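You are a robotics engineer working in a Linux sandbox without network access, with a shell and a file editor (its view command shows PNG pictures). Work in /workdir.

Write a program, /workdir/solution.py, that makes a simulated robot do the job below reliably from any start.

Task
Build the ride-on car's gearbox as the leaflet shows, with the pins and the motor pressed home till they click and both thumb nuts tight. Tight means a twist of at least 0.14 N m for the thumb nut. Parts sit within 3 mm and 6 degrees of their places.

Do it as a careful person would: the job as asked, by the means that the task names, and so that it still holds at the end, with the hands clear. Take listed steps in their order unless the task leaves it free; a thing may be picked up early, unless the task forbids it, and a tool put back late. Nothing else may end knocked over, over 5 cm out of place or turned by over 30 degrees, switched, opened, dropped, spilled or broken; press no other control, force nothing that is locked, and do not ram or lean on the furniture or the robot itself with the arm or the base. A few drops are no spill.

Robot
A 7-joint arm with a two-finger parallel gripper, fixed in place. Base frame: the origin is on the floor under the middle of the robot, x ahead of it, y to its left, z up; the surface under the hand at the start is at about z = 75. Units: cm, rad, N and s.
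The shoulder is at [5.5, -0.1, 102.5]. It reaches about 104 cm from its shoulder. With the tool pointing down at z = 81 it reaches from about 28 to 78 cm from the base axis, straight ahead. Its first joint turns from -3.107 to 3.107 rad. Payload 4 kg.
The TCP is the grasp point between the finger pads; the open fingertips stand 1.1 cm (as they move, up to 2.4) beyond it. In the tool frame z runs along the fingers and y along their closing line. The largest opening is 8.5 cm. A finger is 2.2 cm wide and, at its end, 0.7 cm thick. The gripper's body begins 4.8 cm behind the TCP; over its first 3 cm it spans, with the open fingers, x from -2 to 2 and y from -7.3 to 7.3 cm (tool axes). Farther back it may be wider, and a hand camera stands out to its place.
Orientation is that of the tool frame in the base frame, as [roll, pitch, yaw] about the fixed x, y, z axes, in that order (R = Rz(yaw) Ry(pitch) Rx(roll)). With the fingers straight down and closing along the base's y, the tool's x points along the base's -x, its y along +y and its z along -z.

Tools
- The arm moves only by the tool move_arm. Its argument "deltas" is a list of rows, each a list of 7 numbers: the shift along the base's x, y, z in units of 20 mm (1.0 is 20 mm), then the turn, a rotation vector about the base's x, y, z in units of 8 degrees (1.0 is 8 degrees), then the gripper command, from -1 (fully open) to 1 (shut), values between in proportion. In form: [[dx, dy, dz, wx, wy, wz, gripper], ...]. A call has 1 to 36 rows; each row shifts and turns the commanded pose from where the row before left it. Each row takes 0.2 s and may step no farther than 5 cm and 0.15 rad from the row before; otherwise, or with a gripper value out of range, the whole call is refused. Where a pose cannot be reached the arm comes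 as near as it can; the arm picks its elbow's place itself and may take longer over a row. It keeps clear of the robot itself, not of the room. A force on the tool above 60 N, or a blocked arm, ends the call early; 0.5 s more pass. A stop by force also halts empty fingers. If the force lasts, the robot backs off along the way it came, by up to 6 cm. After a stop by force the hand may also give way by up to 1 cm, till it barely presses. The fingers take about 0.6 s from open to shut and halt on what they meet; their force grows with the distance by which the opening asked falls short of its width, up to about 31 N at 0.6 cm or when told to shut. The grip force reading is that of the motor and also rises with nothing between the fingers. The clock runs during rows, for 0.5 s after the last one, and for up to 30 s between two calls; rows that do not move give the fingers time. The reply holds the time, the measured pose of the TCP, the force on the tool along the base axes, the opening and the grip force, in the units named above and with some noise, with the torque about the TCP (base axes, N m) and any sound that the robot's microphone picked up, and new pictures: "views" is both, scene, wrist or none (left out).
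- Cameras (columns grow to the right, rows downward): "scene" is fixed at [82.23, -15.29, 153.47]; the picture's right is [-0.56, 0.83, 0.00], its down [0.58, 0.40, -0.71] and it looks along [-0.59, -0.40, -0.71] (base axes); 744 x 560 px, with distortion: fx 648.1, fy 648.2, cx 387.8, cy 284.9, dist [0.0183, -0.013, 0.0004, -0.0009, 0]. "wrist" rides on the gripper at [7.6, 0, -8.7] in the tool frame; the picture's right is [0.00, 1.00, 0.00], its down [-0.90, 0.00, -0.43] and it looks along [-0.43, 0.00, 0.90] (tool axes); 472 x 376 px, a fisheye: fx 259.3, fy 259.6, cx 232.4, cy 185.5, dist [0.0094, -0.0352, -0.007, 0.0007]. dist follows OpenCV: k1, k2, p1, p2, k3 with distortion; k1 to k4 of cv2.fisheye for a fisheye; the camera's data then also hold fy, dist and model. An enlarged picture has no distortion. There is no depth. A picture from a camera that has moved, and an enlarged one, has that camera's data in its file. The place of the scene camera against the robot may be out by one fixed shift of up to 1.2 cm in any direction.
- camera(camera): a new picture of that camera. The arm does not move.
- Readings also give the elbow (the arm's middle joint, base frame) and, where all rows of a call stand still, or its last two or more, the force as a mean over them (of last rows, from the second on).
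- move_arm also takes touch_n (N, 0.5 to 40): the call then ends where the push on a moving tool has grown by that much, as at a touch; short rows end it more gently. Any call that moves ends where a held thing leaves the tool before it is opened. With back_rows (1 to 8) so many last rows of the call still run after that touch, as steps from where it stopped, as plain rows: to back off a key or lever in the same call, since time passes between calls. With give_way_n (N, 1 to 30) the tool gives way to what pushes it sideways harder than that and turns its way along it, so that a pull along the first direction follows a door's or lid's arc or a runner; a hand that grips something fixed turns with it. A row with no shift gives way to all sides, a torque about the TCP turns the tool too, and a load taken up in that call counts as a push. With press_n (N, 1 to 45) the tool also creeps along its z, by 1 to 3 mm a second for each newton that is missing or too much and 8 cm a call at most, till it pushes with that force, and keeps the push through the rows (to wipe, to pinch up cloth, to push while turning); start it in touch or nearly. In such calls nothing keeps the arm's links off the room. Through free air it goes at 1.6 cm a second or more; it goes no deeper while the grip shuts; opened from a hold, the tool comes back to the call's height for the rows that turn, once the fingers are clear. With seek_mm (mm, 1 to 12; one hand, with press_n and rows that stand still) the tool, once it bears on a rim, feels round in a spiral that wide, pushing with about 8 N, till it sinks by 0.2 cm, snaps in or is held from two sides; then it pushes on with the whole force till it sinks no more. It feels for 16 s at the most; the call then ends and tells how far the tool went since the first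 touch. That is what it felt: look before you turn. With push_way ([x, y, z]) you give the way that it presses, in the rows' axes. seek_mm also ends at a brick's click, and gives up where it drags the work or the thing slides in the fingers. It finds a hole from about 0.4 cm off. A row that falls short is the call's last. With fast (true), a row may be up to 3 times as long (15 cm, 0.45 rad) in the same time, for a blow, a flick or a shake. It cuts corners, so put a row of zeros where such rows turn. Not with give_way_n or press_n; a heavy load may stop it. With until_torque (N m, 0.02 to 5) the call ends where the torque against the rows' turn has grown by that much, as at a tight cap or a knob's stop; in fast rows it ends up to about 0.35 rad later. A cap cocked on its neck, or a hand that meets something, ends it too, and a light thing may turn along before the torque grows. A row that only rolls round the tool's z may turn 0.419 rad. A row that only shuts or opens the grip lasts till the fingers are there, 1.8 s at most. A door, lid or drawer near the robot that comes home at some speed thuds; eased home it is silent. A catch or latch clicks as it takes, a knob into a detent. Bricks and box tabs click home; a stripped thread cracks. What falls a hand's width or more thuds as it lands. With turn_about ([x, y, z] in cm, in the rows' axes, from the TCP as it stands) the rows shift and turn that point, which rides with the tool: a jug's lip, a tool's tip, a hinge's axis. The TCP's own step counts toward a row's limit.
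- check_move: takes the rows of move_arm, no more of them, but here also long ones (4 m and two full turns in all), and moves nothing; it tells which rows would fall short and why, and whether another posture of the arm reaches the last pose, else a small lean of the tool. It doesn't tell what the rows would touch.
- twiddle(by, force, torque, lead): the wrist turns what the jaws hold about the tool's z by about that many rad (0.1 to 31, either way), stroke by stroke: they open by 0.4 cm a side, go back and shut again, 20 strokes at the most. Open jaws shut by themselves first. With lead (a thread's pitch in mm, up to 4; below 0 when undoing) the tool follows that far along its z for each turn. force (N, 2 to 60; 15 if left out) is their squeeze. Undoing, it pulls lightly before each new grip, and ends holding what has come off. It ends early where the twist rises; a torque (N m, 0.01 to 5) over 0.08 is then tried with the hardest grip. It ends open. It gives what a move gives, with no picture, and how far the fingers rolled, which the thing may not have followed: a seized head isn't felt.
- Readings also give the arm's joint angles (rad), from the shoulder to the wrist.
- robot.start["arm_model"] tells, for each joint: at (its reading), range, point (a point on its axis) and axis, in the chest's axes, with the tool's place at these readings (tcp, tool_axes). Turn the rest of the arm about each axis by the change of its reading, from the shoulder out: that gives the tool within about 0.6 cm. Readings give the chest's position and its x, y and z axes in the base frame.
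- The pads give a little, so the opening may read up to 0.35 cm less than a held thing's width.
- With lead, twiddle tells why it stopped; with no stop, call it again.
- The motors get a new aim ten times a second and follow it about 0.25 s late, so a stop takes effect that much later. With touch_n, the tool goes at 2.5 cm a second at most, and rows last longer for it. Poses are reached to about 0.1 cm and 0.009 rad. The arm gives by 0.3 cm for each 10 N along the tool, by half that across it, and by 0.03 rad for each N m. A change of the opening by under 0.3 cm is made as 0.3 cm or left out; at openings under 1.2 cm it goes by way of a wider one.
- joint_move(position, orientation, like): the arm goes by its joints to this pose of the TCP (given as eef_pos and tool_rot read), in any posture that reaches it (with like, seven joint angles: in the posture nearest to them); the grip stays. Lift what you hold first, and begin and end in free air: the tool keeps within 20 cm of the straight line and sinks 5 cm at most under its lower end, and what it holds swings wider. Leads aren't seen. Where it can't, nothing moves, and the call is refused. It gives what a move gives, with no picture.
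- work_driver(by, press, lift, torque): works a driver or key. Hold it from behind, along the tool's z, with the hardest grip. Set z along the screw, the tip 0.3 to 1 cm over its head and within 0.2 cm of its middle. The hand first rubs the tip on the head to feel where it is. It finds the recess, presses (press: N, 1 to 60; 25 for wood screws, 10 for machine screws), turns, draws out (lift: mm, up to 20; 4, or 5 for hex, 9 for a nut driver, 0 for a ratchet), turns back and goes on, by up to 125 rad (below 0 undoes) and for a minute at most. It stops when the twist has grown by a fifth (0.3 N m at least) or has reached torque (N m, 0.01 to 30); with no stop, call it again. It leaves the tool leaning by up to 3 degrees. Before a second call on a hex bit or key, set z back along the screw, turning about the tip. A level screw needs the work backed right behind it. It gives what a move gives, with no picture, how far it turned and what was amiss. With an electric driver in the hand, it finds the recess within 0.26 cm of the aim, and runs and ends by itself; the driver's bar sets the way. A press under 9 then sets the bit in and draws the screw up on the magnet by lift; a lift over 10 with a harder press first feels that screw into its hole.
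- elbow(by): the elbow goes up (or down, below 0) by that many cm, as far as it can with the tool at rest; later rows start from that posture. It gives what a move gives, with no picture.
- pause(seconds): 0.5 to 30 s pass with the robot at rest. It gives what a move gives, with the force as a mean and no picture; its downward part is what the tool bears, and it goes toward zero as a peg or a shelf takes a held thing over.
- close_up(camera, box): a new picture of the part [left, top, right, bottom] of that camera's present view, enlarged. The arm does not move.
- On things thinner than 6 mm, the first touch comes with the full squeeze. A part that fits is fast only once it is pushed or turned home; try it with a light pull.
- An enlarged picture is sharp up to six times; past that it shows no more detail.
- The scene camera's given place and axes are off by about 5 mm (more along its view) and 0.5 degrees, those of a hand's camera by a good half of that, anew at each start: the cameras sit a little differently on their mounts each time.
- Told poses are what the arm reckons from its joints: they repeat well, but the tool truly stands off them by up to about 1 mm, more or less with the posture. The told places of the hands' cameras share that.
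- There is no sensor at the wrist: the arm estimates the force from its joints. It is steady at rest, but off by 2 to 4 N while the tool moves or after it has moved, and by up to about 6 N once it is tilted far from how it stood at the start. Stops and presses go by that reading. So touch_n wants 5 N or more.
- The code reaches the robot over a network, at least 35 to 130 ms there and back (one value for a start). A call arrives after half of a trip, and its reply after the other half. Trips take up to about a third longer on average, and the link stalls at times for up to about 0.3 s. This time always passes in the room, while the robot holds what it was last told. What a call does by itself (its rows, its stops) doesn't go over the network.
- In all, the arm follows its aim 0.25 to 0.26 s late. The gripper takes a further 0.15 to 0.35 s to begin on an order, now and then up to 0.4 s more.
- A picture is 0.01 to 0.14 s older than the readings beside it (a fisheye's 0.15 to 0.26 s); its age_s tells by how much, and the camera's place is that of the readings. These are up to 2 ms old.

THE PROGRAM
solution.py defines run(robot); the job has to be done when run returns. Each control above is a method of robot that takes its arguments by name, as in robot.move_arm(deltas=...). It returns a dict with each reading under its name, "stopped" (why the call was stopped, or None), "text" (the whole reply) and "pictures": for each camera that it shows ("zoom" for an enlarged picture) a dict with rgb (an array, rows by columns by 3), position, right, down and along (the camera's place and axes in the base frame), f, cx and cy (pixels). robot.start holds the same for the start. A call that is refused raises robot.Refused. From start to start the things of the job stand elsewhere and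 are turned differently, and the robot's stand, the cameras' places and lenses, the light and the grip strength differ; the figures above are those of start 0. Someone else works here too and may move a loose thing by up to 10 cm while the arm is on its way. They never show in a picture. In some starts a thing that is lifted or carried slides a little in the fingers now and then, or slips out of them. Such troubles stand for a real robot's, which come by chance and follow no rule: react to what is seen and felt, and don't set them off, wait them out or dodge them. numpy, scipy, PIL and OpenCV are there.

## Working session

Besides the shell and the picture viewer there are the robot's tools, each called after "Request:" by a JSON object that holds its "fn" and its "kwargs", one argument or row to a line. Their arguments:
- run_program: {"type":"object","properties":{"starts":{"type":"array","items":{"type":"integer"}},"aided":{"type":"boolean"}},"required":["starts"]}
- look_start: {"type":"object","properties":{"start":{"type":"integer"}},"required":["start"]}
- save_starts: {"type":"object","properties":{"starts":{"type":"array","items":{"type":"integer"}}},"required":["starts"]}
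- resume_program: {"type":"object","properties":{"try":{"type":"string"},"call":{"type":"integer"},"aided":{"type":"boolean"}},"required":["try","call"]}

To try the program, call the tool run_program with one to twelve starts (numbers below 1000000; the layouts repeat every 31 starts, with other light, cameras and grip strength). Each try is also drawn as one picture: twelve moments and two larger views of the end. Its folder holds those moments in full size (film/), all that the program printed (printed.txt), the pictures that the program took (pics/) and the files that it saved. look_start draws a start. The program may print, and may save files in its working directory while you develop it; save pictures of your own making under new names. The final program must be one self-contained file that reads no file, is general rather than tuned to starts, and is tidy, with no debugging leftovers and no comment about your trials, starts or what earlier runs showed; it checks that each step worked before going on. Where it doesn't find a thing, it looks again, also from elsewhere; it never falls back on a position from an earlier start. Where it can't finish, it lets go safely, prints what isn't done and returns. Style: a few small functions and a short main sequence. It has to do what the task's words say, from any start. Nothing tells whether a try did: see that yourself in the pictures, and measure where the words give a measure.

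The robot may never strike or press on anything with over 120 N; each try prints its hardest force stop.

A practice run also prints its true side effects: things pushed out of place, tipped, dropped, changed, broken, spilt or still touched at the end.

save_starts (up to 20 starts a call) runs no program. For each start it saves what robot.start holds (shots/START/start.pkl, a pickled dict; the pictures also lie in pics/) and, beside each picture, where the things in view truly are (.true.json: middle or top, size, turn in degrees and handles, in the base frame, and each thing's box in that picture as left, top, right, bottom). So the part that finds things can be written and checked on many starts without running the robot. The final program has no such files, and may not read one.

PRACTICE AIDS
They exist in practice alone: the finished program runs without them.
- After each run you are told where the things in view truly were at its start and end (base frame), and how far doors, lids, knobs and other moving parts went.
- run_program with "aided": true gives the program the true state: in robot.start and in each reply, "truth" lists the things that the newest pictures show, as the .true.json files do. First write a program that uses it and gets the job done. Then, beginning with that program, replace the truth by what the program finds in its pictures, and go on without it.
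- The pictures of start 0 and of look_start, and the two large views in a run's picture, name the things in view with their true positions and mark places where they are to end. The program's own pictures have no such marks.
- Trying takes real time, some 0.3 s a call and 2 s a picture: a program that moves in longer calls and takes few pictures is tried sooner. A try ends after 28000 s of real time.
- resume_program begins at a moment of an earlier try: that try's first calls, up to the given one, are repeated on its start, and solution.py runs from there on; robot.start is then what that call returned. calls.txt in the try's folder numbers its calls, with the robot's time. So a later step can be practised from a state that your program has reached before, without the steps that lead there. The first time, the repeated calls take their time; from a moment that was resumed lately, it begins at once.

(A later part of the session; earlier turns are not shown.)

```bash
cd /workdir; cat dev/build.py; cat dev/src/*hook* dev/hooks.py 2>/dev/null; ls dev; ls
```

```text
import sys,glob
src=''.join(open(f).read() for f in sorted(glob.glob('/workdir/dev/src/*.py')))
open('/workdir/dev/clean.py','w').write(src)
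opt=dict(a.split('=') for a in sys.argv[1:] if '=' in a)
if 'final' not in sys.argv: src+='\nOPT = %r\n'%opt+open('/workdir/dev/hooks.py').read()+(open('/workdir/dev/'+opt['extra']).read() if 'extra' in opt else '')
open('/workdir/solution.py','w').write(src); compile(src,'s','exec')


# ================= dev hooks =================
import re, os, sys, time, pickle, functools, traceback
DEV = dict(t0=time.time(), calls=0, n=0, cell=None, truth={}, depth=0)
def rd(x, k=2): return np.round(np.asarray(x, float), k).tolist()
def log(*a):
    c = DEV['cell']; print('%6.0f #%d' % (c.arm.reply['clock'] if c else 0, DEV['calls']), ' ' * DEV['depth'], *a, file=DEV['log'], flush=True)
class Rec:
    def __init__(s, r): s.r = r; s.start = r.start; s.Refused = r.Refused
    def __getattr__(s, n):
        def f(**k):
            DEV['calls'] += 1
            if DEV['cell'] and (DEV['cell'].arm.reply['clock'] > float(OPT.get('clock', 2800)) or time.time() - DEV['t0'] > float(OPT.get('real', 4800))): raise SystemError('dev cap')
            fault = False; load = DEV['cell'] and DEV['cell'].arm.load
            if n == 'move_arm' and load and 'drop' in OPT and re.search(OPT['drop'], load.name) and len(k['deltas']) > 11 and 'touch_n' not in k and load.name not in DEV.setdefault('dropped', []):
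                DEV['dropped'].append(load.name); rng = DEV.setdefault('rng', np.random.default_rng(int(s.start['pictures']['scene']['rgb'].sum()) if s.start['pictures'] else 1))
                if rng.random() < float(OPT.get('p', 1)):
                    rows = k['deltas'] + [[0] * 6 + [1]] * 6; i = int(rng.integers(0, len(k['deltas']) - 1)); g = 1 - min(DEV['cell'].arm.width + 1.5, 8.5) / 4.25
                    k['deltas'] = (rows[:i] + [row[:6] + [g] for row in rows[i:i + 6]])[:36]; fault = True; log('PRACTICE DROP', load.name, i, 'of', len(rows) - 6)
            try: r = getattr(s.r, n)(**k)
            except s.Refused as e: log('REFUSED', n, e); raise
            if fault: r['stopped'] = 'the held thing left the tool'
            if 'truth' in r:
                for name in {t['name'] for t in r['truth']}: DEV['truth'][name] = (DEV['calls'], [t for t in r['truth'] if t['name'] == name])
                print(DEV['calls'], [(t['name'], t.get('centre'), t.get('tilt'), t.get('yaw')) for t in r['truth']], file=DEV['tf'], flush=True)
            if n != 'close_up':
                ex = [l for l in r['text'].split('\n') if l and not l.startswith(("joints allow", 'clock', 'eef_pos', 'tool_rot', 'force:', 'wrist_torque', 'grip_width', 'grasp_force', 'joint ang', 'elbow', 'chest', 'mean force'))]
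                print('%6.0f #%d' % (r['clock'], DEV['calls']), n, len(k.get('deltas', [])), r['eef_pos'], 'F', r['force'], 'w', r['grip_width'], 'q', rd(r['joint angles'], 1), ex, file=DEV['raw'], flush=True)
                for l in ex:
                    if 'as much as was ask' not in l and 'strokes' not in l: log('!', l[:230])
            return r
        return f
def state(cell):
    return dict(bodies={b.name: (None if b.pose is None else b.pose.copy(), b.held) for b in [cell.board, cell.fittings, cell.case, cell.leaflet] + cell.parts},
                cams={n: (c.pose.copy(), c.wood.copy()) for n, c in cell.arm.cameras.items()}, first=[v.id for v in cell.first_views], todo=[p.name for p in cell.to_do], aim=cell.arm.aim, opening=cell.arm.opening, lenses={n: {**l, 'rgb': np.zeros(l['rgb'].shape[:2] + (0,))} for n, l in cell.arm.lenses.items()}, reply={k: v for k, v in cell.arm.reply.items() if k != 'pictures'})
def restore(cell, st):
    B = {b.name: b for b in [cell.board, cell.fittings, cell.case, cell.leaflet] + cell.parts}
    for n, (p, h) in st['bodies'].items():
        B[n].pose, B[n].held = p, h
        if h: cell.arm.load = B[n]
    for n, (p, w) in st['cams'].items(): cell.arm.cameras[n].pose, cell.arm.cameras[n].wood = p, w
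    cell.to_do = [B[n] for n in st['todo']]; cell.arm.aim = st['aim']; cell.arm.opening = st['opening']; cell.arm.lenses = st['lenses']
    return B
def save(name, obj):
    pickle.dump(obj, open(name + '.pkl', 'wb'))
_zoom = Arm.zoom
def zoom(self, name, target, half):
    vs = _zoom(self, name, target, half)
    for v in vs:
        v.id = DEV['calls']; p = dict(v.picture); p['rgb'] = cv2.imencode('.png', p['rgb'])[1]
        save('v%04d' % v.id, dict(picture=p, name=name, tool=self.tool, width=self.width))
    return vs
Arm.zoom = zoom
_follow = Arm.follow
def follow(self, path, hold=1, **k):
    r = _follow(self, path, hold, **k); print('       dev', rd(difference(self.aim, self.tool)[:3]), rd(np.degrees(difference(self.aim, self.tool)[3:]), 1), file=DEV['raw'], flush=True); return r
Arm.follow = follow
def local(b):
    c = DEV['cell']
    if b.pose is None: return 'None'
    if b.held: return 'hand %s ax %s' % (rd(b.pose[:3, 3]), rd(b.pose[:3, 2], 3))
    T = b.pose if b is c.case or c.case.pose is None else inv(c.case.pose) @ b.pose
    return '%s t%.1f y%.1f' % (rd(T[:3, 3]), np.degrees(tilt(T)), np.degrees(heading_of(T[:, 0] if not b.shape.symmetric or b.seat is None else T[:, 2])))
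def truth(b):
    c = DEV['cell']; key = ''.join(x for x in b.name if not x.isdigit()).strip(); T = [(n, t) for k, (n, ts) in DEV['truth'].items() if k.endswith(key) for t in ts if 'centre' in t]
    if not T or b.pose is None: return ''
    W = b.where(c.arm.tool); m = point(W, b.shape.centre); n, t = min(T, key=lambda x: norm(x[1]['centre'] - m))
    return 'ERR@%d %s tilt %.0f/%s' % (n, rd(m - t['centre'], 1), np.degrees(tilt(W)), t.get('tilt'))
_fit = fit
def fit(views, spreads, world, **k):
    c = DEV['cell']
    if DEV.get('insearch') or c is None: return _fit(views, spreads, world, **k)
    before = state(c); old = {t: t.pose for t in spreads}; _fit(views, spreads, world, **k); DEV['n'] += 1
    nm = lambda t: t.name if isinstance(t, Body) else [n for n, x in c.arm.cameras.items() if x is t][0]
    save('f%03d' % DEV['n'], dict(kind='fit', views=[v.id for v in views], spreads={nm(t): s for t, s in spreads.items()}, k=k, before=before, after=state(c)))
    log('fit%d' % DEV['n'], [v.id for v in views], ' | '.join('%s d%s r%.1f' % (nm(t), rd(difference(old[t], t.pose)[:3]), np.degrees(norm(difference(old[t], t.pose)[3:]))) + (' a%s' % rd([agreement([v], t, world) for v in views]) if isinstance(t, Body) and t.shape is not BOARD else '') for t in spreads))
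_search = search
def search(views, body, world, guesses, reach, rise=0, spread=LOOSE, doubt=lambda: 0):
    c = DEV['cell']; before = state(c); DEV['insearch'] = 1; t = time.time()
    try: s = _search(views, body, world, guesses, reach, rise, spread, doubt)
    finally: DEV['insearch'] = 0
    DEV['n'] += 1
    save('f%03d' % DEV['n'], dict(kind='search', views=[v.id for v in views], body=body.name, guesses=guesses, reach=reach, rise=rise, k={}, change=isinstance(views[0], Change), before=before, after=state(c), score=s))
    log('search%d' % DEV['n'], body.name, [v.id for v in views], 'score %.2f' % s, local(body), '%.1fs' % (time.time() - t))
    return s
def traced(name, show=None):
    f = globals()[name]
    def g(*a, **k):
        t = time.time()
        try: r = f(*a, **k)
        except Setback as e: log(name, 'SETBACK', e); raise
        if show: log(name, show(r, *a), '(%.0fs)' % (time.time() - t) if time.time() - t > 3 and name in ('choose_grasp', 'survey') else '')
        return r
    globals()[name] = g
def gtxt(r, cell, part):
    if r.tool is None: return 'none'
    T = part.pose @ r.tool
    return '%s cost %.2f lean %.0f slant %.0f w %.1f at %s twist %.0f' % (part.name, r.cost, np.degrees(np.pi - tilt(r.tool)), np.degrees(np.pi - tilt(T)), r.width, rd(r.tool[:3, 3]), np.degrees(posture(T)[6]))
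traced('choose_grasp', gtxt)
traced('lower', lambda r, arm, part, d, f: '%.2f of %.2f off %s lag %.2f F %s%s' % (r, d, rd((part.where(arm.tool)[:3, 3] - mouth_of(part))[:2]), arm.lag, arm.reply['force'], ' CLICK' * arm.clicked))
traced('dragging', lambda r, c, p: r)
traced('measure_gap', lambda r, c, p, v: local(p) + ' ' + truth(p))
traced('inspect', lambda r, c, p: '%s %s %s %s' % (r, p.name, local(p), truth(p)))
traced('check', lambda r, c, p: '%s left %.2f off %s' % (local(p), p.seat.travel - depth_of(p, None), rd((p.pose[:3, 3] - mouth_of(p))[:2])) + ' ' + truth(p))
traced('pick', lambda r, c, p: 'w %.2f %s' % (c.arm.width, local(p)))
traced('leads', lambda r, c, v, p: p.name + ' ' + str([(round(float(s), 2), rd(point(inv(c.case.pose), x)[:2], 0)) for s, x in r]))
traced('set_down', lambda r, c, p: local(p))
traced('measure_case', lambda r, c: '%s %s he %s' % (r, local(c.case), rd(difference(np.eye(4), c.arm.cameras['wrist'].pose), 3)))
traced('survey', lambda r, c, v, p: p.name + ' ' + str([None if x is None else rd(point(inv(c.case.pose), x[:3, 3]), 0) for x in r[:4]]))
traced('attempt', lambda r, c, p: '%s %s' % (p.name, 'HOME' if r else 'not home'))
_install = install
def install(cell, part):
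    save('s_%s' % part.name.replace(' ', ''), state(cell)); log('=====', part.name)
    if part.name == OPT.get('stop'): raise Setback('dev stop')
    _install(cell, part)
_Cell = Cell
def Cell(robot):
    if OPT.get('resume'): robot.start = {**robot.start, 'pictures': {}}
    DEV['cell'] = _Cell(robot); return DEV['cell']
_prepare = prepare
def prepare(cell):
    if OPT.get('resume'):
        st = pickle.load(open(OPT['resume'], 'rb')); restore(cell, st)
        for i in st.get('first', []):
            d = pickle.load(open(os.path.dirname(OPT['resume']) + '/v%04d.pkl' % i, 'rb')); d['picture']['rgb'] = cv2.imdecode(d['picture']['rgb'], 1)
            cell.first_views.append(View(d['picture'], cell.arm.cameras['wrist'], d['tool'], d['width'])); cell.first_views[-1].id = i
    else: _prepare(cell)
_run = run
def run(robot):
    DEV['log'] = open('log.txt', 'w'); DEV['raw'] = open('raw.txt', 'w'); DEV['tf'] = open('truth.txt', 'w'); t = time.time()
    try: _run(Rec(robot))
    except Exception: log(traceback.format_exc()); raise
    finally: log('end, real %.0f s' % (time.time() - t), 'TODO', [p.name for p in DEV['cell'].to_do]); save('s_end', state(DEV['cell']))
a_hold.py
b_find.py
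b_hold.py
b_insp.py
b_mot.py
b_surv.py
build.py
clean.py
e1.py
e2.py
e3.py
e4.py
e5.py
e6.py
e7.py
g_case.py
g_cover.py
g_cover2.py
g_fix.py
g_parts.py
geo.py
he14.pkl
hooks.py
lg.sh
lib0.py
mont.py
off.py
src
src_019
sub.py
t_spot.py
x_data.py
x_drop.py
x_pin.py
x_pin2.py
x_settle.py
dev
pics
runs
shots
solution.py
start0
tools_list.py
```

```bash
cd /workdir; python3 dev/build.py; cat dev/lg.sh; cat dev/off.py; cat dev/x_drop.py; df -h /workdir | tail -1; nproc
```

```text
#!/bin/bash
# lg.sh run 'regex' [from] [to] : filtered log
d=/workdir/runs/$1; [ -d "$d" ] || d=$(ls -d /workdir/runs/$1*| head -1)
sed -n "${3:-1},${4:-\$}p" $d/log.txt | grep -E "${2:-.}" | sed -E 's/^ +//; s/  +/ /g; s/, /,/g' | cut -c1-${W:-190}
"offline helpers"
import sys,glob,pickle,os,time,numpy as np,cv2
os.system('cat /workdir/dev/src/*.py > /workdir/dev/clean.py')
sys.path[:0]=['/workdir/dev','/workdir']
from clean import *
import clean
from mont import mont
_h=open('/workdir/dev/hooks.py').read(); exec(_h[_h.index('def state'):_h.index('def save')])
def rd(x,k=2): return np.round(np.asarray(x,float),k).tolist()
def rundir(r): return sorted(glob.glob(f'/workdir/runs/{r}'+('' if 'start' in r else '*')))[0]
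class Fake:
    def __init__(s,st): s.start={**st['reply'],'pictures':st['lenses']}
def cell_of(st):
    c=Cell(Fake(st)); c.B=restore(c,st); return c
def load(r,name): return pickle.load(open(f'{rundir(r)}/{name}.pkl','rb'))
def view(r,i,c):
    d=load(r,'v%04d'%i); p=d['picture']; p['rgb']=cv2.imdecode(p['rgb'],1); v=View(p,c.arm.cameras[d['name']],d['tool'],d['width']); v.id=i; return v
def draw(v,bodies,world,crop=None):
    im=v.picture['rgb'].copy()
    for b,col in zip(bodies,[(255,0,255),(0,255,255),(255,255,0)]*9):
        if b.pose is None: continue
        T=b.where(v.tool); l,n=v.edges(b.shape,T,[w for w in world if w is not b])
        for p in v.project(apply(T,l))[0] if len(l) else []: cv2.circle(im,tuple(np.round(p*16).astype(int)),11,col,-1,cv2.LINE_AA,4)
    if crop:
        (u,),(s,)=v.project(point(bodies[0].where(v.tool),bodies[0].shape.centre)); h=int(crop/s); im=cv2.getRectSubPix(im,(2*h,2*h),tuple(map(float,u))); im=cv2.resize(im,(472,472))
    h,w=im.shape[:2]
    return im if w==472 else cv2.resize(im[:,(w-h)//2:(w+h)//2],(472,472),interpolation=cv2.INTER_AREA)
def show(r,n,when='after',crop=None):
    f=load(r,'f%03d'%n); c=cell_of(f[when]); bs=[c.B[k] for k in (f['spreads'] if f['kind']=='fit' else [f['body']]) if k in c.B]
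    return [draw(view(r,i,c),bs,c.world,crop) for i in f['views']]
if __name__=='__main__':
    ims=[]; 
    for a in sys.argv[3:]:
        if 'start' in a: r=a
        else: ims+=show(r,int(a))
    mont(ims,'/tmp/v.png',int(sys.argv[1]),int(sys.argv[2]) or None)

def run(robot):
    DEV['log'] = open('log.txt', 'w'); DEV['raw'] = open('raw.txt', 'w'); DEV['tf'] = open('truth.txt', 'w')
    try:
        cell = Cell(Rec(robot)); arm = cell.arm; rng = np.random.default_rng(1)
        find_case(cell); views = cell.first_views = overview(cell); measure_bench(cell, views)
        for pin, hole in zip(cell.pins, RACK): pin.pose = cell.board.pose @ pose((*hole, 0))
        for part in cell.parts[4:]:
            key = part.name.rstrip(' 12'); T = [t for k, (n, ts) in DEV['truth'].items() if k.endswith(key) for t in ts]
            t = T[(part.name[-1] == '2') % len(T)]; R = about(Z, np.radians(t['yaw']))
            part.pose = pose(np.array(t['centre']) - point(R, part.shape.centre)) @ R
        out, known = [], []
        for pin in cell.pins:
            try:
                pick(cell, pin); sight_seat(cell, pin, best_seating(cell, pin, pin.pose, arm.width)[1])
            except Setback as e: print(pin.name, e)
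            clear_hand(cell); last = pin.pose; pin.pose = None
            old, views = views, overview(cell)
            seen = {}
            for l in open('truth.txt').readlines()[-12:]:
                for t in eval(l.split(' ', 1)[1]):
                    if t[0] == 'steel pin': seen[tuple(t[1])] = t
            others = known + [p.centre for p in cell.pins[cell.pins.index(pin) + 1:]]
            T = [t for t in seen.values() if all(norm(t[1] - o) > .45 for o in others)]
            if not T: print(pin.name, 'unseen'); continue
            t = T[0]; known.append(np.array(t[1])); spot = t[1] + rng.normal(0, .6, 3) * [1, 1, .5]
            close = [v for sides, slant in (((0,), .65), ((-10, 10), .25)) for v in look(cell, spot, 22.3, 5.1, sides, slant=slant)]
            log('SAMPLE', pin.name, rd(point(inv(cell.case.pose), t[1]), 1), t[2:], len(T))
            out.append(dict(pin=pin.name, state=state(cell), old=[v.id for v in old], new=[v.id for v in views], close=[v.id for v in close], spot=spot, truth=t, last=last))
            save('drops', out)
    except Exception: log(traceback.format_exc()); raise
/dev/vda        252G  4.6G   77G   6% /
2
```

Request:
{"fn": "run_program", "kwargs": {
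  "starts": [31,33,34,36,37,38,39,40,42,46,47,49],
  "aided": true
}}

```text
start 31: the program ran to its end; ended at 1463 s after 550 calls; force stops 27, the hardest at 70 N; side effects: gearbox cover is still touched; gearbox nut0 is still touched; picture: runs/022_start31/film.png
truly, at the start (base frame, cm): output gear middle [3.8, -67.6, 77.4], turned 161.0 degrees; blue gear middle [-2.8, -44.1, 76.5], turned 141.0 degrees; orange gear middle [13.7, -45.1, 77.7], turned 161.0 degrees; green gear middle [13.9, -55.6, 77.6], turned -42.0 degrees; gearbox cover middle [60.7, -61.4, 78.8], turned 93.0 degrees; steel pin middle [58.2, -49.3, 79.0], turned 180.0 degrees; steel pin middle [54.8, -49.3, 79.0], turned 180.0 degrees; steel pin middle [51.4, -49.3, 79.0], turned 180.0 degrees; steel pin middle [48.0, -49.3, 79.0], turned 180.0 degrees; thumb nut middle [30.7, -46.4, 77.0], turned -28.0 degrees; thumb nut middle [46.2, -41.7, 77.0], turned -146.0 degrees; drive motor middle [51.0, -66.9, 79.7], turned 54.0 degrees; gearbox case middle [31.9, -55.5, 79.9], turned 180.0 degrees; gearbox job board middle [32.0, -55.5, 77.1], turned 180.0 degrees
truly, at the end (base frame, cm): green gear middle [13.2, -51.8, 81.5], turned -13.0 degrees; gearbox cover middle [17.5, -52.4, 82.3], turned 166.0 degrees; thumb nut middle [14.2, -55.1, 83.6], turned -81.0 degrees; thumb nut middle [19.5, -50.1, 84.8], turned 141.0 degrees; drive motor middle [51.0, -66.9, 79.7], turned 54.0 degrees; gearbox case middle [17.7, -52.3, 81.2], turned 166.0 degrees; gearbox job board middle [32.0, -55.5, 77.1], turned 180.0 degrees; toy gearbox leaflet middle [15.2, -83.2, 88.3], turned -180.0 degrees
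truly, parts that move: test button slides from 0 (shut) to 3 (open) mm: -0 at the start, -0 to -0 on the way, -0 at the end; charger switch slides from 0 (shut) to 14 (open) mm: 0 at the start, 0 to 0 on the way, 0 at the end; tester spring slides from 0 (shut) to 3 (open) mm: -0 at the start, -0 to -0 on the way, -0 at the end
tool passed its limit at 66 N (the readings are from after the stop); the commanded pose is now the measured one
clearing the hand: stopped in row 9: the force on the tool passed its limit at 68 N (the readings are from after the stop); the commanded pose is now the measured one
thumb nut 2: stopped in row 7: the force on the tool passed its limit at 66 N (the readings are from after the stop); the commanded pose is now the measured one
thumb nut 2: stopped in row 15: the force on the tool passed its limit at 64 N (the readings are from after the stop); the commanded pose is now the measured one
clearing the hand: stopped in row 7: the force on the tool passed its limit at 67 N (the readings are from after the stop); the commanded pose is now the measured one
clearing the hand: stopped in row 7: the force on the tool passed its limit at 68 N (the readings are from after the stop); the commanded pose is now the measured one
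clearing the hand: stopped in row 7: the force on the tool passed its limit at 69 N (the readings are from after the stop); the commanded pose is now the measured one
thumb nut 2: stopped in row 9: the force on the tool passed its limit at 68 N (the readings are from after the stop); the commanded pose is now the measured one
thumb nut 2: stopped in row 15: the force on the tool passed its limit at 64 N (the readings are from after the stop); the commanded pose is now the measured one
clearing the hand: stopped in row 7: the force on the tool passed its limit at 68 N (the readings are from after the stop); the commanded pose is now the measured one
clearing the hand: stopped in row 7: the force on the tool passed its limit at 66 N (the readings are from after the stop); the commanded pose is now the measured one
clearing the hand: stopped in row 7: the force on the tool passed its limit at 69 N (the readings are from after the stop); the commanded pose is now the measured one
Stopped: the thumb nut 2 is not in place. Not done: thumb nut 2, motor
clearing the hand: stopped in row 9: the force on the tool passed its limit at 66 N (the readings are from after the stop); the commanded pose is now the measured one
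clearing the hand: stopped in row 7: the force on the tool passed its limit at 66 N (the readings are from after the stop); the commanded pose is now the measured one
clearing the hand: stopped in row 7: the force on the tool passed its limit at 66 N (the readings are from after the stop); the commanded pose is now the measured one

start 33: the program ran to its end; ended at 2182 s after 714 calls; force stops 16, the hardest at 70 N; side effects: none; picture: runs/022_start33/film.png
truly, at the start (base frame, cm): output gear middle [47.7, -53.0, 77.4], turned 43.0 degrees; blue gear middle [40.1, -23.5, 76.4], turned 90.0 degrees; orange gear middle [51.6, -35.1, 77.7], turned -157.0 degrees; green gear middle [33.4, -30.2, 76.3], turned 89.0 degrees; gearbox cover middle [86.5, -17.2, 79.0], turned -29.0 degrees; steel pin middle [76.0, -0.8, 79.0], turned -135.0 degrees; steel pin middle [73.6, -3.2, 79.0], turned -135.0 degrees; steel pin middle [71.2, -5.6, 79.0], turned -135.0 degrees; steel pin middle [68.8, -8.0, 79.0], turned -135.0 degrees; thumb nut middle [49.4, -18.3, 77.0], turned 60.0 degrees; thumb nut middle [75.5, -5.5, 77.0], turned -90.0 degrees; drive motor middle [77.3, -26.4, 79.7], turned 35.0 degrees
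truly, at the end (base frame, cm): gearbox cover middle [44.5, -37.2, 81.0], turned -51.0 degrees; thumb nut middle [41.1, -37.9, 82.9], turned 70.0 degrees; thumb nut middle [48.4, -37.1, 82.9], turned -5.0 degrees; drive motor middle [77.3, -26.4, 79.7], turned 35.0 degrees; screwdriver middle [93.9, -20.3, 75.8], turned -113.0 degrees; charger switch middle [105.6, -28.7, 77.9], slid to 0.0 (shut 0.0, open 1.4); test button middle [86.3, -33.9, 77.0], slid to -0.0 (shut 0.0, open 0.3); duster middle [107.5, -4.2, 75.3], its own corners [[106.0, 6.5, 75.1], [105.6, 6.0, 75.3], [106.0, 5.8, 75.4], [106.4, 5.8, 75.6]], 27% lying open; battery tester middle [89.1, -36.8, 76.5], turned -135.0 degrees; battery charger middle [106.1, -32.5, 76.9], turned -135.0 degrees; rechargeable battery middle [99.9, -45.6, 75.9], turned -129.0 degrees; green box lid middle [100.9, -47.2, 77.8], turned to -0.0 degrees (shut 0.0, open 115.0); gearbox job board middle [61.9, -23.7, 77.1], turned -135.0 degrees; rechargeable battery middle [101.1, -47.4, 75.9], turned -129.0 degrees; green box middle [101.1, -47.3, 76.1], turned -129.0 degrees; rechargeable battery middle [102.3, -49.1, 75.9], turned -129.0 degrees
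truly, parts that move: test button slides from 0 (shut) to 3 (open) mm: -0 at the start, -0 to -0 on the way, -0 at the end; tester spring slides from 0 (shut) to 3 (open) mm: -0 at the start, -0 to -0 on the way, -0 at the end; charger switch slides from 0 (shut) to 14 (open) mm: 0 at the start, 0 to 0 on the way, 0 at the end; green box lid turns from 0 (shut) to 115 (open) degrees: -0 at the start, -0 to -0 on the way, -0 at the end
m after the stop); the commanded pose is now the measured one
clearing the hand: stopped in row 8: the force on the tool passed its limit at 67 N (the readings are from after the stop); the commanded pose is now the measured one
thumb nut 2: stopped in row 8: the force on the tool passed its limit at 65 N (the readings are from after the stop); the commanded pose is now the measured one
thumb nut 2: stopped in row 13: the force on the tool passed its limit at 64 N (the readings are from after the stop); the commanded pose is now the measured one
clearing the hand: stopped in row 8: the force on the tool passed its limit at 65 N (the readings are from after the stop); the commanded pose is now the measured one
clearing the hand: stopped in row 8: the force on the tool passed its limit at 65 N (the readings are from after the stop); the commanded pose is now the measured one
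clearing the hand: stopped in row 8: the force on the tool passed its limit at 66 N (the readings are from after the stop); the commanded pose is now the measured one
thumb nut 2: stopped in row 8: the force on the tool passed its limit at 66 N (the readings are from after the stop); the commanded pose is now the measured one
thumb nut 2: stopped in row 10: the force on the tool passed its limit at 67 N (the readings are from after the stop); the commanded pose is now the measured one
clearing the hand: stopped in row 8: the force on the tool passed its limit at 66 N (the readings are from after the stop); the commanded pose is now the measured one
clearing the hand: stopped in row 9: the force on the tool passed its limit at 65 N (the readings are from after the stop); the commanded pose is now the measured one
clearing the hand: stopped in row 8: the force on the tool passed its limit at 67 N (the readings are from after the stop); the commanded pose is now the measured one
thumb nut 2: stopped in row 8: the force on the tool passed its limit at 66 N (the readings are from after the stop); the commanded pose is now the measured one
thumb nut 2: stopped in row 11: the force on the tool passed its limit at 67 N (the readings are from after the stop); the commanded pose is now the measured one
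clearing the hand: it slipped out of the fingers
clearing the hand: stopped in row 1: the held thing left the tool; the commanded pose is now the measured one
thumb nut 2: it is no longer there
thumb nut 2: the fingers missed it
Stopped: the thumb nut 2 is not in place. Not done: thumb nut 2, motor

start 34: the program ran to its end; ended at 1854 s after 467 calls; force stops 0; side effects: none; picture: runs/022_start34/film.png
truly, at the start (base frame, cm): output gear middle [37.3, -40.0, 77.1], turned 62.0 degrees; blue gear middle [50.8, -22.8, 77.7], turned 47.0 degrees; orange gear middle [58.3, -31.8, 77.7], turned 55.0 degrees; green gear middle [61.9, -12.2, 77.6], turned 49.0 degrees; gearbox cover middle [89.6, -7.8, 78.8], turned -78.0 degrees; steel pin middle [79.5, 2.8, 79.0], turned -135.0 degrees; steel pin middle [77.1, 0.4, 79.0], turned -135.0 degrees; steel pin middle [74.7, -2.0, 79.0], turned -135.0 degrees; steel pin middle [72.3, -4.5, 79.0], turned -135.0 degrees; thumb nut middle [63.4, -5.1, 77.0], turned -154.0 degrees; thumb nut middle [75.1, -10.0, 77.0], turned 93.0 degrees; drive motor middle [56.4, -9.7, 79.7], turned 37.0 degrees
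truly, at the end (base frame, cm): output gear middle [37.3, -40.0, 77.1], turned 62.0 degrees; blue gear middle [50.8, -22.8, 77.7], turned 47.0 degrees; orange gear middle [58.3, -31.8, 77.7], turned 55.0 degrees; green gear middle [61.9, -12.2, 77.6], turned 49.0 degrees; gearbox cover middle [89.6, -7.8, 78.8], turned -78.0 degrees; steel pin middle [62.6, -23.6, 79.3], turned -79.0 degrees; steel pin middle [63.6, -20.9, 79.3], turned -135.0 degrees; steel pin middle [66.6, -20.4, 79.3], turned -91.0 degrees; steel pin middle [68.7, -16.9, 79.3], turned -166.0 degrees; thumb nut middle [63.4, -5.1, 77.0], turned -154.0 degrees; thumb nut middle [75.1, -10.0, 77.0], turned 93.0 degrees; drive motor middle [56.3, -9.7, 79.7], turned 37.0 degrees; screwdriver middle [95.9, -16.2, 75.8], turned -115.0 degrees; test button middle [89.8, -30.4, 77.0], slid to -0.0 (shut 0.0, open 0.3); charger switch middle [109.2, -25.2, 77.9], slid to 0.0 (shut 0.0, open 1.4); battery tester middle [92.6, -33.2, 76.5], turned -135.0 degrees
truly, parts that move: test button slides from 0 (shut) to 3 (open) mm: -0 at the start, -0 to -0 on the way, -0 at the end; tester spring slides from 0 (shut) to 3 (open) mm: -0 at the start, -0 to -0 on the way, -0 at the end; charger switch slides from 0 (shut) to 14 (open) mm: 0 at the start, 0 to 0 on the way, 0 at the end
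pin 4: it does not stand in its seat
pin 4: the hand cannot get at it
pin 4: the hand cannot get at it
pin 4: the hand cannot get at it
pin 4: the hand cannot get at it
pin 4: the hand cannot get at it
pin 4: the hand cannot get at it
pin 4: the hand cannot get at it
pin 4: the hand cannot get at it
pin 4: the hand cannot get at it
Stopped: the pin 4 is not in place. Not done: pin 4, output gear, blue gear, orange gear, green gear, cover, thumb nut 1, thumb nut 2, motor

start 36: the program ran to its end; ended at 535 s after 154 calls; force stops 0; side effects: none; picture: runs/022_start36/film.png
truly, at the start (base frame, cm): output gear middle [34.6, -41.4, 77.4], turned 119.0 degrees; blue gear middle [41.2, -22.8, 76.4], turned -99.0 degrees; orange gear middle [39.5, -50.7, 76.4], turned -36.0 degrees; green gear middle [50.0, -36.6, 77.6], turned -62.0 degrees; gearbox cover middle [88.3, -12.1, 79.0], turned 126.0 degrees; steel pin middle [76.0, -0.8, 79.0], turned -135.0 degrees; steel pin middle [73.6, -3.2, 79.0], turned -135.0 degrees; steel pin middle [71.2, -5.6, 79.0], turned -135.0 degrees; steel pin middle [68.8, -8.0, 79.0], turned -135.0 degrees; thumb nut middle [56.2, -17.9, 77.0], turned 136.0 degrees; thumb nut middle [75.3, -27.9, 77.0], turned 85.0 degrees; drive motor middle [69.8, -39.5, 77.6], turned 117.0 degrees; gearbox case middle [61.8, -23.8, 79.9], turned -135.0 degrees; gearbox job board middle [61.9, -23.7, 77.1], turned -135.0 degrees; toy gearbox leaflet middle [69.4, -55.3, 88.3], turned -136.0 degrees
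truly, at the end (base frame, cm): output gear middle [34.6, -41.4, 77.4], turned 119.0 degrees; blue gear middle [41.2, -22.8, 76.4], turned -99.0 degrees; orange gear middle [39.5, -50.7, 76.4], turned -36.0 degrees; green gear middle [50.0, -36.6, 77.6], turned -62.0 degrees; gearbox cover middle [88.3, -12.1, 79.0], turned 126.0 degrees; steel pin middle [76.0, -0.8, 79.0], turned -135.0 degrees; steel pin middle [73.6, -3.2, 79.0], turned -135.0 degrees; steel pin middle [71.2, -5.6, 79.0], turned -135.0 degrees; steel pin middle [68.8, -8.0, 79.0], turned -135.0 degrees; thumb nut middle [56.2, -17.9, 77.0], turned 136.0 degrees; thumb nut middle [75.3, -27.9, 77.0], turned 85.0 degrees; drive motor middle [69.8, -39.5, 77.6], turned 117.0 degrees; artificial plant middle [33.0, -84.8, 78.1], turned -174.0 degrees; toy gearbox leaflet middle [69.4, -55.3, 88.3], turned -136.0 degrees; plush flower middle [24.3, -94.8, 76.8]; plush puppy middle [43.9, -96.1, 76.8]
truly, parts that move: test button slides from 0 (shut) to 3 (open) mm: -0 at the start, -0 to -0 on the way, -0 at the end; tester spring slides from 0 (shut) to 3 (open) mm: -0 at the start, -0 to -0 on the way, -0 at the end
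Stopped: it was not found. Not done: pin 1, pin 2, pin 3, pin 4, output gear, blue gear, orange gear, green gear, cover, thumb nut 1, thumb nut 2, motor

start 37: the program ran to its end; ended at 843 s after 409 calls; force stops 0; side effects: none; picture: runs/022_start37/film.png
truly, at the start (base frame, cm): output gear middle [46.5, -52.8, 77.4], turned -28.0 degrees; blue gear middle [49.2, -40.4, 77.7], turned 102.0 degrees; orange gear middle [63.7, -47.0, 77.7], turned -109.0 degrees; green gear middle [53.2, -25.0, 77.6], turned -154.0 degrees; gearbox cover middle [96.1, -14.1, 78.6], turned -53.0 degrees; steel pin middle [79.6, -4.3, 79.0], turned -135.0 degrees; steel pin middle [77.1, -6.7, 79.0], turned -135.0 degrees; steel pin middle [74.7, -9.1, 79.0], turned -135.0 degrees; steel pin middle [72.3, -11.5, 79.0], turned -135.0 degrees; thumb nut middle [65.0, -15.3, 77.0], turned -33.0 degrees; thumb nut middle [59.9, -20.3, 77.0], turned -176.0 degrees; drive motor middle [42.5, -45.0, 79.7], turned -94.0 degrees; gearbox case middle [65.3, -27.3, 79.9], turned -135.0 degrees; gearbox job board middle [65.4, -27.2, 77.1], turned -135.0 degrees
truly, at the end (base frame, cm): output gear middle [68.6, -24.0, 78.6], turned -133.0 degrees; blue gear middle [66.6, -27.6, 78.9], turned 29.0 degrees; orange gear middle [63.6, -28.1, 79.9], turned -170.0 degrees; green gear middle [62.6, -30.7, 80.7], turned 100.0 degrees; gearbox cover middle [96.1, -14.1, 78.6], turned -53.0 degrees; steel pin middle [63.6, -28.1, 79.3], turned 150.0 degrees; steel pin middle [66.6, -27.6, 79.3], turned 120.0 degrees; steel pin middle [68.7, -24.0, 79.3], turned 165.0 degrees; thumb nut middle [65.0, -15.3, 77.0], turned -33.0 degrees; thumb nut middle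 [59.9, -20.3, 77.0], turned -176.0 degrees; drive motor middle [42.5, -45.0, 79.7], turned -94.0 degrees; screwdriver middle [95.8, -23.2, 75.8], turned -115.0 degrees; test button middle [89.8, -37.5, 77.0], slid to -0.0 (shut 0.0, open 0.3); gearbox case middle [65.3, -27.3, 79.9], turned -135.0 degrees; gearbox job board middle [65.4, -27.2, 77.1], turned -135.0 degrees; battery tester middle [92.6, -40.3, 76.5], turned -135.0 degrees
truly, parts that move: test button slides from 0 (shut) to 3 (open) mm: -0 at the start, -0 to -0 on the way, -0 at the end; tester spring slides from 0 (shut) to 3 (open) mm: -0 at the start, -0 to -0 on the way, -0 at the end
cover: the hand cannot get at it
cover: the hand cannot get at it
cover: the hand cannot get at it
cover: the hand cannot get at it
cover: the hand cannot get at it
cover: the hand cannot get at it
cover: the hand cannot get at it
cover: the hand cannot get at it
cover: the hand cannot get at it
cover: the hand cannot get at it
Stopped: the cover is not in place. Not done: cover, thumb nut 1, thumb nut 2, motor

start 38: the program ran to its end; ended at 1296 s after 500 calls; force stops 0; side effects: none; picture: runs/022_start38/film.png
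truly, at the start (base frame, cm): output gear middle [36.2, -46.1, 77.1], turned -124.0 degrees; blue gear middle [29.2, -33.3, 77.7], turned 161.0 degrees; orange gear middle [28.6, -13.9, 76.4], turned 124.0 degrees; green gear middle [24.6, -24.2, 77.6], turned -71.0 degrees; gearbox cover middle [71.3, -11.9, 78.8], turned 41.0 degrees; steel pin middle [65.4, 9.8, 79.0], turned -135.0 degrees; steel pin middle [63.0, 7.4, 79.0], turned -135.0 degrees; steel pin middle [60.6, 5.0, 79.0], turned -135.0 degrees; steel pin middle [58.2, 2.6, 79.0], turned -135.0 degrees; thumb nut middle [36.1, -11.0, 77.0], turned -44.0 degrees; thumb nut middle [68.2, 19.2, 75.6], turned 104.0 degrees; drive motor middle [47.8, -4.2, 79.7], turned -77.0 degrees; toy gearbox leaflet middle [59.5, -45.2, 88.3], turned -136.0 degrees; gearbox case middle [51.2, -13.1, 79.9], turned -135.0 degrees
truly, at the end (base frame, cm): gearbox cover middle [51.2, -13.1, 81.0], turned -135.0 degrees; thumb nut middle [51.7, -17.0, 82.9], turned -120.0 degrees; thumb nut middle [50.1, -9.8, 82.9], turned 15.0 degrees; drive motor middle [46.6, -17.9, 83.8], turned -105.0 degrees; gearbox case middle [51.2, -13.2, 79.9], turned -135.0 degrees; gearbox job board middle [51.3, -13.1, 77.1], turned -135.0 degrees; toy gearbox leaflet middle [59.5, -45.2, 88.3], turned -136.0 degrees; test button middle [75.7, -23.3, 77.0], slid to -0.0 (shut 0.0, open 0.3); battery tester middle [78.5, -26.1, 76.5], turned -135.0 degrees; screwdriver middle [81.7, -9.1, 75.8], turned -115.0 degrees
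truly, parts that move: test button slides from 0 (shut) to 3 (open) mm: -0 at the start, -0 to -0 on the way, -0 at the end; tester spring slides from 0 (shut) to 3 (open) mm: -0 at the start, -0 to -0 on the way, -0 at the end

start 39: the program ran to its end; ended at 1743 s after 671 calls; force stops 0; side effects: none; picture: runs/022_start39/film.png
truly, at the start (base frame, cm): output gear middle [41.1, -43.3, 77.2], turned 133.0 degrees; blue gear middle [53.3, -2.8, 76.5], turned 130.0 degrees; orange gear middle [49.6, -13.3, 77.7], turned 13.0 degrees; green gear middle [28.6, -32.3, 76.3], turned 118.0 degrees; gearbox cover middle [86.9, 0.8, 78.8], turned 117.0 degrees; steel pin middle [76.0, 6.3, 79.0], turned -135.0 degrees; steel pin middle [73.6, 3.9, 79.0], turned -135.0 degrees; steel pin middle [71.2, 1.5, 79.0], turned -135.0 degrees; steel pin middle [68.8, -0.9, 79.0], turned -135.0 degrees; thumb nut middle [54.1, -25.7, 77.0], turned -176.0 degrees; thumb nut middle [80.8, -22.0, 75.6], turned -44.0 degrees; drive motor middle [40.5, -21.6, 79.7], turned -57.0 degrees; gearbox case middle [61.8, -16.7, 79.9], turned -135.0 degrees; gearbox job board middle [61.9, -16.6, 77.1], turned -135.0 degrees
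truly, at the end (base frame, cm): gearbox cover middle [61.9, -16.6, 81.0], turned -135.0 degrees; thumb nut middle [62.4, -20.6, 82.9], turned 63.0 degrees; thumb nut middle [60.8, -13.3, 82.9], turned 5.0 degrees; drive motor middle [57.2, -21.4, 83.8], turned -71.0 degrees; gearbox case middle [61.8, -16.7, 79.9], turned -135.0 degrees; gearbox job board middle [61.9, -16.6, 77.1], turned -135.0 degrees; test button middle [86.3, -26.9, 77.0], slid to -0.0 (shut 0.0, open 0.3); toy gearbox leaflet middle [72.7, -51.7, 88.3], turned -135.0 degrees; battery tester middle [89.1, -29.7, 76.5], turned -135.0 degrees; screwdriver middle [92.3, -12.6, 75.8], turned -115.0 degrees
truly, parts that move: test button slides from 0 (shut) to 3 (open) mm: -0 at the start, -0 to -0 on the way, -0 at the end
output gear: it is no longer there
output gear: it is no longer there
green gear: it is no longer there

start 40: the program ran to its end; ended at 1304 s after 493 calls; force stops 0; side effects: none; picture: runs/022_start40/film.png
truly, at the start (base frame, cm): output gear middle [45.8, -50.5, 77.4], turned 114.0 degrees; blue gear middle [39.2, -28.0, 77.7], turned 55.0 degrees; orange gear middle [68.0, -31.1, 77.7], turned -113.0 degrees; green gear middle [53.5, -14.9, 77.6], turned 6.0 degrees; gearbox cover middle [87.2, -15.0, 79.0], turned 141.0 degrees; steel pin middle [76.0, -0.8, 79.0], turned -135.0 degrees; steel pin middle [73.6, -3.2, 79.0], turned -135.0 degrees; steel pin middle [71.2, -5.6, 79.0], turned -135.0 degrees; steel pin middle [68.8, -8.0, 79.0], turned -135.0 degrees; thumb nut middle [80.8, -1.4, 77.0], turned -91.0 degrees; thumb nut middle [43.3, -21.1, 76.0], turned -153.0 degrees; drive motor middle [47.9, -36.0, 79.7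], turned 153.0 degrees; gearbox case middle [61.8, -23.7, 79.9], turned -135.0 degrees; gearbox job board middle [61.9, -23.7, 77.1], turned -135.0 degrees; toy gearbox leaflet middle [68.7, -55.7, 88.3], turned -135.0 degrees
truly, at the end (base frame, cm): gearbox cover middle [61.8, -23.7, 81.0], turned -135.0 degrees; thumb nut middle [60.7, -20.4, 82.9], turned -179.0 degrees; thumb nut middle [62.3, -27.6, 82.9], turned 66.0 degrees; drive motor middle [57.1, -28.5, 83.8], turned 153.0 degrees; gearbox case middle [61.8, -23.8, 79.9], turned -135.0 degrees; gearbox job board middle [61.9, -23.7, 77.1], turned -135.0 degrees; toy gearbox leaflet middle [68.7, -55.7, 88.3], turned -135.0 degrees; test button middle [86.3, -33.9, 77.0], slid to -0.0 (shut 0.0, open 0.3); battery tester middle [89.1, -36.8, 76.5], turned -135.0 degrees; screwdriver middle [92.3, -19.7, 75.8], turned -115.0 degrees
truly, parts that move: test button slides from 0 (shut) to 3 (open) mm: -0 at the start, -0 to -0 on the way, -0 at the end; tester spring slides from 0 (shut) to 3 (open) mm: -0 at the start, -0 to -0 on the way, -0 at the end; charger switch slides from 0 (shut) to 14 (open) mm: 0 at the start, 0 to 0 on the way, 0 at the end

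start 42: the program ran to its end; ended at 1339 s after 508 calls; force stops 0; side effects: none; picture: runs/022_start42/film.png
truly, at the start (base frame, cm): output gear middle [5.6, -57.1, 77.4], turned -42.0 degrees; blue gear middle [39.7, -57.7, 77.7], turned -93.0 degrees; orange gear middle [45.7, -32.5, 77.7], turned 144.0 degrees; green gear middle [18.2, -41.7, 77.6], turned -58.0 degrees; gearbox cover middle [63.3, -52.7, 78.8], turned 89.0 degrees; steel pin middle [63.2, -39.3, 79.0], turned 180.0 degrees; steel pin middle [59.8, -39.3, 79.0], turned 180.0 degrees; steel pin middle [56.4, -39.3, 79.0], turned 180.0 degrees; steel pin middle [53.0, -39.3, 79.0], turned 180.0 degrees; thumb nut middle [55.6, -60.4, 76.0], turned -122.0 degrees; thumb nut middle [35.8, -31.7, 77.0], turned -130.0 degrees; drive motor middle [4.4, -35.3, 79.7], turned 144.0 degrees; gearbox case middle [36.9, -45.5, 79.9], turned 180.0 degrees; gearbox job board middle [37.0, -45.5, 77.1], turned 180.0 degrees; test button middle [47.0, -70.0, 77.0], slid to -0.0 (shut 0.0, open 0.3)
truly, at the end (base frame, cm): gearbox cover middle [36.9, -45.5, 81.0], turned 180.0 degrees; thumb nut middle [38.5, -42.4, 82.9], turned 142.0 degrees; thumb nut middle [34.5, -48.6, 82.9], turned 162.0 degrees; drive motor middle [30.2, -45.6, 83.8], turned -169.0 degrees; gearbox case middle [36.9, -45.5, 79.9], turned -180.0 degrees; gearbox job board middle [37.0, -45.5, 77.1], turned 180.0 degrees; toy gearbox leaflet middle [20.0, -73.0, 88.3], turned 180.0 degrees; test button middle [47.0, -70.0, 77.0], slid to -0.0 (shut 0.0, open 0.3); battery tester middle [47.0, -74.0, 76.5], turned 180.0 degrees
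truly, parts that move: test button slides from 0 (shut) to 3 (open) mm: -0 at the start, -0 to -0 on the way, -0 at the end; charger switch slides from 0 (shut) to 14 (open) mm: 0 at the start, 0 to 0 on the way, 0 at the end; tester spring slides from 0 (shut) to 3 (open) mm: -0 at the start, -0 to -0 on the way, -0 at the end
pin 1: it slipped out of the fingers

start 46: the program ran to its end; ended at 1437 s after 548 calls; force stops 0; side effects: none; picture: runs/022_start46/film.png
truly, at the start (base frame, cm): output gear middle [6.4, -32.9, 77.4], turned -90.0 degrees; blue gear middle [2.1, -52.3, 76.4], turned 8.0 degrees; orange gear middle [23.2, -36.0, 77.7], turned 107.0 degrees; green gear middle [18.7, -58.6, 77.6], turned 153.0 degrees; gearbox cover middle [60.0, -60.3, 79.0], turned 165.0 degrees; steel pin middle [63.2, -39.3, 79.0], turned 180.0 degrees; steel pin middle [59.8, -39.3, 79.0], turned 180.0 degrees; steel pin middle [56.4, -39.3, 79.0], turned 180.0 degrees; steel pin middle [53.0, -39.3, 79.0], turned 180.0 degrees; thumb nut middle [43.1, -36.7, 77.0], turned -126.0 degrees; thumb nut middle [55.9, -30.0, 76.1], turned -180.0 degrees; drive motor middle [12.2, -58.3, 79.7], turned -20.0 degrees; gearbox case middle [36.9, -45.5, 79.9], turned 180.0 degrees; gearbox job board middle [37.0, -45.5, 77.1], turned 180.0 degrees
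truly, at the end (base frame, cm): gearbox cover middle [36.9, -45.6, 81.0], turned 180.0 degrees; thumb nut middle [38.4, -42.4, 82.9], turned -163.0 degrees; thumb nut middle [34.5, -48.6, 82.9], turned 88.0 degrees; drive motor middle [30.2, -45.6, 83.8], turned -20.0 degrees; gearbox case middle [36.9, -45.5, 79.9], turned -180.0 degrees; gearbox job board middle [37.0, -45.5, 77.1], turned 180.0 degrees; toy gearbox leaflet middle [20.0, -73.0, 88.3], turned 180.0 degrees; test button middle [47.0, -70.0, 77.0], slid to -0.0 (shut 0.0, open 0.3); battery tester middle [47.0, -74.0, 76.5], turned 180.0 degrees; screwdriver middle [61.3, -64.3, 75.8], turned -160.0 degrees
truly, parts that move: test button slides from 0 (shut) to 3 (open) mm: -0 at the start, -0 to -0 on the way, -0 at the end; tester spring slides from 0 (shut) to 3 (open) mm: -0 at the start, -0 to -0 on the way, -0 at the end; tester needle turns from 0 (shut) to 85 (open) degrees: 0 at the start, 0 to 0 on the way, 0 at the end; charger switch slides from 0 (shut) to 14 (open) mm: 0 at the start, 0 to 0 on the way, 0 at the end
blue gear: it slipped out of the fingers

start 47: the program ran to its end; ended at 1323 s after 511 calls; force stops 0; side effects: none; picture: runs/022_start47/film.png
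truly, at the start (base frame, cm): output gear middle [69.7, -29.4, 77.4], turned -55.0 degrees; blue gear middle [61.0, -41.3, 77.7], turned 124.0 degrees; orange gear middle [47.8, -22.9, 77.7], turned 132.0 degrees; green gear middle [32.9, -43.3, 76.3], turned -21.0 degrees; gearbox cover middle [79.6, -15.8, 78.8], turned 142.0 degrees; steel pin middle [76.0, -0.8, 79.0], turned -135.0 degrees; steel pin middle [73.6, -3.2, 79.0], turned -135.0 degrees; steel pin middle [71.2, -5.6, 79.0], turned -135.0 degrees; steel pin middle [68.8, -8.0, 79.0], turned -135.0 degrees; thumb nut middle [73.8, 6.3, 77.0], turned 8.0 degrees; thumb nut middle [88.0, 0.2, 75.6], turned 60.0 degrees; drive motor middle [47.4, -37.5, 79.7], turned 110.0 degrees; gearbox case middle [61.8, -23.7, 79.9], turned -135.0 degrees; gearbox job board middle [61.9, -23.7, 77.1], turned -135.0 degrees
truly, at the end (base frame, cm): gearbox cover middle [61.8, -23.8, 81.0], turned -135.0 degrees; thumb nut middle [62.3, -27.6, 82.9], turned -55.0 degrees; thumb nut middle [60.7, -20.4, 82.9], turned -1.0 degrees; drive motor middle [57.1, -28.5, 83.8], turned 126.0 degrees; gearbox case middle [61.8, -23.8, 79.9], turned -135.0 degrees; gearbox job board middle [61.9, -23.7, 77.1], turned -135.0 degrees; toy gearbox leaflet middle [69.2, -55.3, 88.3], turned -135.0 degrees; test button middle [86.3, -33.9, 77.0], slid to -0.0 (shut 0.0, open 0.3); battery tester middle [89.1, -36.8, 76.5], turned -135.0 degrees; screwdriver middle [92.3, -19.7, 75.8], turned -115.0 degrees
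truly, parts that move: test button slides from 0 (shut) to 3 (open) mm: -0 at the start, -0 to -0 on the way, -0 at the end; tester spring slides from 0 (shut) to 3 (open) mm: -0 at the start, -0 to -0 on the way, -0 at the end; charger switch slides from 0 (shut) to 14 (open) mm: 0 at the start, 0 to 0 on the way, 0 at the end
thumb nut 1: the fingers met something

start 49: the program ran to its end; ended at 1337 s after 506 calls; force stops 0; side effects: none; picture: runs/022_start49/film.png
truly, at the start (base frame, cm): output gear middle [-1.5, -55.3, 77.3], turned 24.0 degrees; blue gear middle [37.8, -34.8, 76.5], turned -29.0 degrees; orange gear middle [11.0, -46.8, 77.7], turned 34.0 degrees; green gear middle [4.3, -37.2, 77.6], turned 106.0 degrees; gearbox cover middle [57.4, -59.7, 79.0], turned 94.0 degrees; steel pin middle [58.2, -44.3, 79.0], turned -180.0 degrees; steel pin middle [54.8, -44.3, 79.0], turned -180.0 degrees; steel pin middle [51.4, -44.3, 79.0], turned -180.0 degrees; steel pin middle [48.0, -44.3, 79.0], turned -180.0 degrees; thumb nut middle [56.5, -40.8, 77.0], turned 55.0 degrees; thumb nut middle [58.5, -35.0, 75.6], turned 141.0 degrees; drive motor middle [2.7, -64.0, 79.7], turned 122.0 degrees; gearbox case middle [31.9, -50.5, 79.9], turned -180.0 degrees; gearbox job board middle [32.0, -50.5, 77.1], turned -180.0 degrees
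truly, at the end (base frame, cm): gearbox cover middle [31.9, -50.5, 81.0], turned -180.0 degrees; thumb nut middle [33.5, -47.4, 82.9], turned 28.0 degrees; thumb nut middle [29.5, -53.6, 82.9], turned 106.0 degrees; drive motor middle [25.2, -50.6, 83.8], turned 110.0 degrees; gearbox case middle [31.9, -50.5, 79.9], turned -180.0 degrees; gearbox job board middle [32.0, -50.5, 77.1], turned 180.0 degrees; toy gearbox leaflet middle [15.0, -78.0, 88.3], turned 180.0 degrees; test button middle [42.0, -75.0, 77.0], slid to -0.0 (shut 0.0, open 0.3); tester spring middle [44.5, -77.6, 77.5], slid to -0.0 (shut 0.0, open 0.3); battery tester middle [42.0, -79.0, 76.5], turned 180.0 degrees; tester needle middle [42.9, -81.2, 76.9], turned to 0.0 degrees (shut 0.0, open 85.0); screwdriver middle [56.3, -69.2, 75.8], turned -160.0 degrees
truly, parts that move: test button slides from 0 (shut) to 3 (open) mm: -0 at the start, -0 to -0 on the way, -0 at the end; tester spring slides from 0 (shut) to 3 (open) mm: -0 at the start, -0 to -0 on the way, -0 at the end; charger switch slides from 0 (shut) to 14 (open) mm: 0 at the start, 0 to 0 on the way, 0 at the end; tester needle turns from 0 (shut) to 85 (open) degrees: 0 at the start, 0 to 0 on the way, 0 at the end
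orange gear: it is no longer there
```

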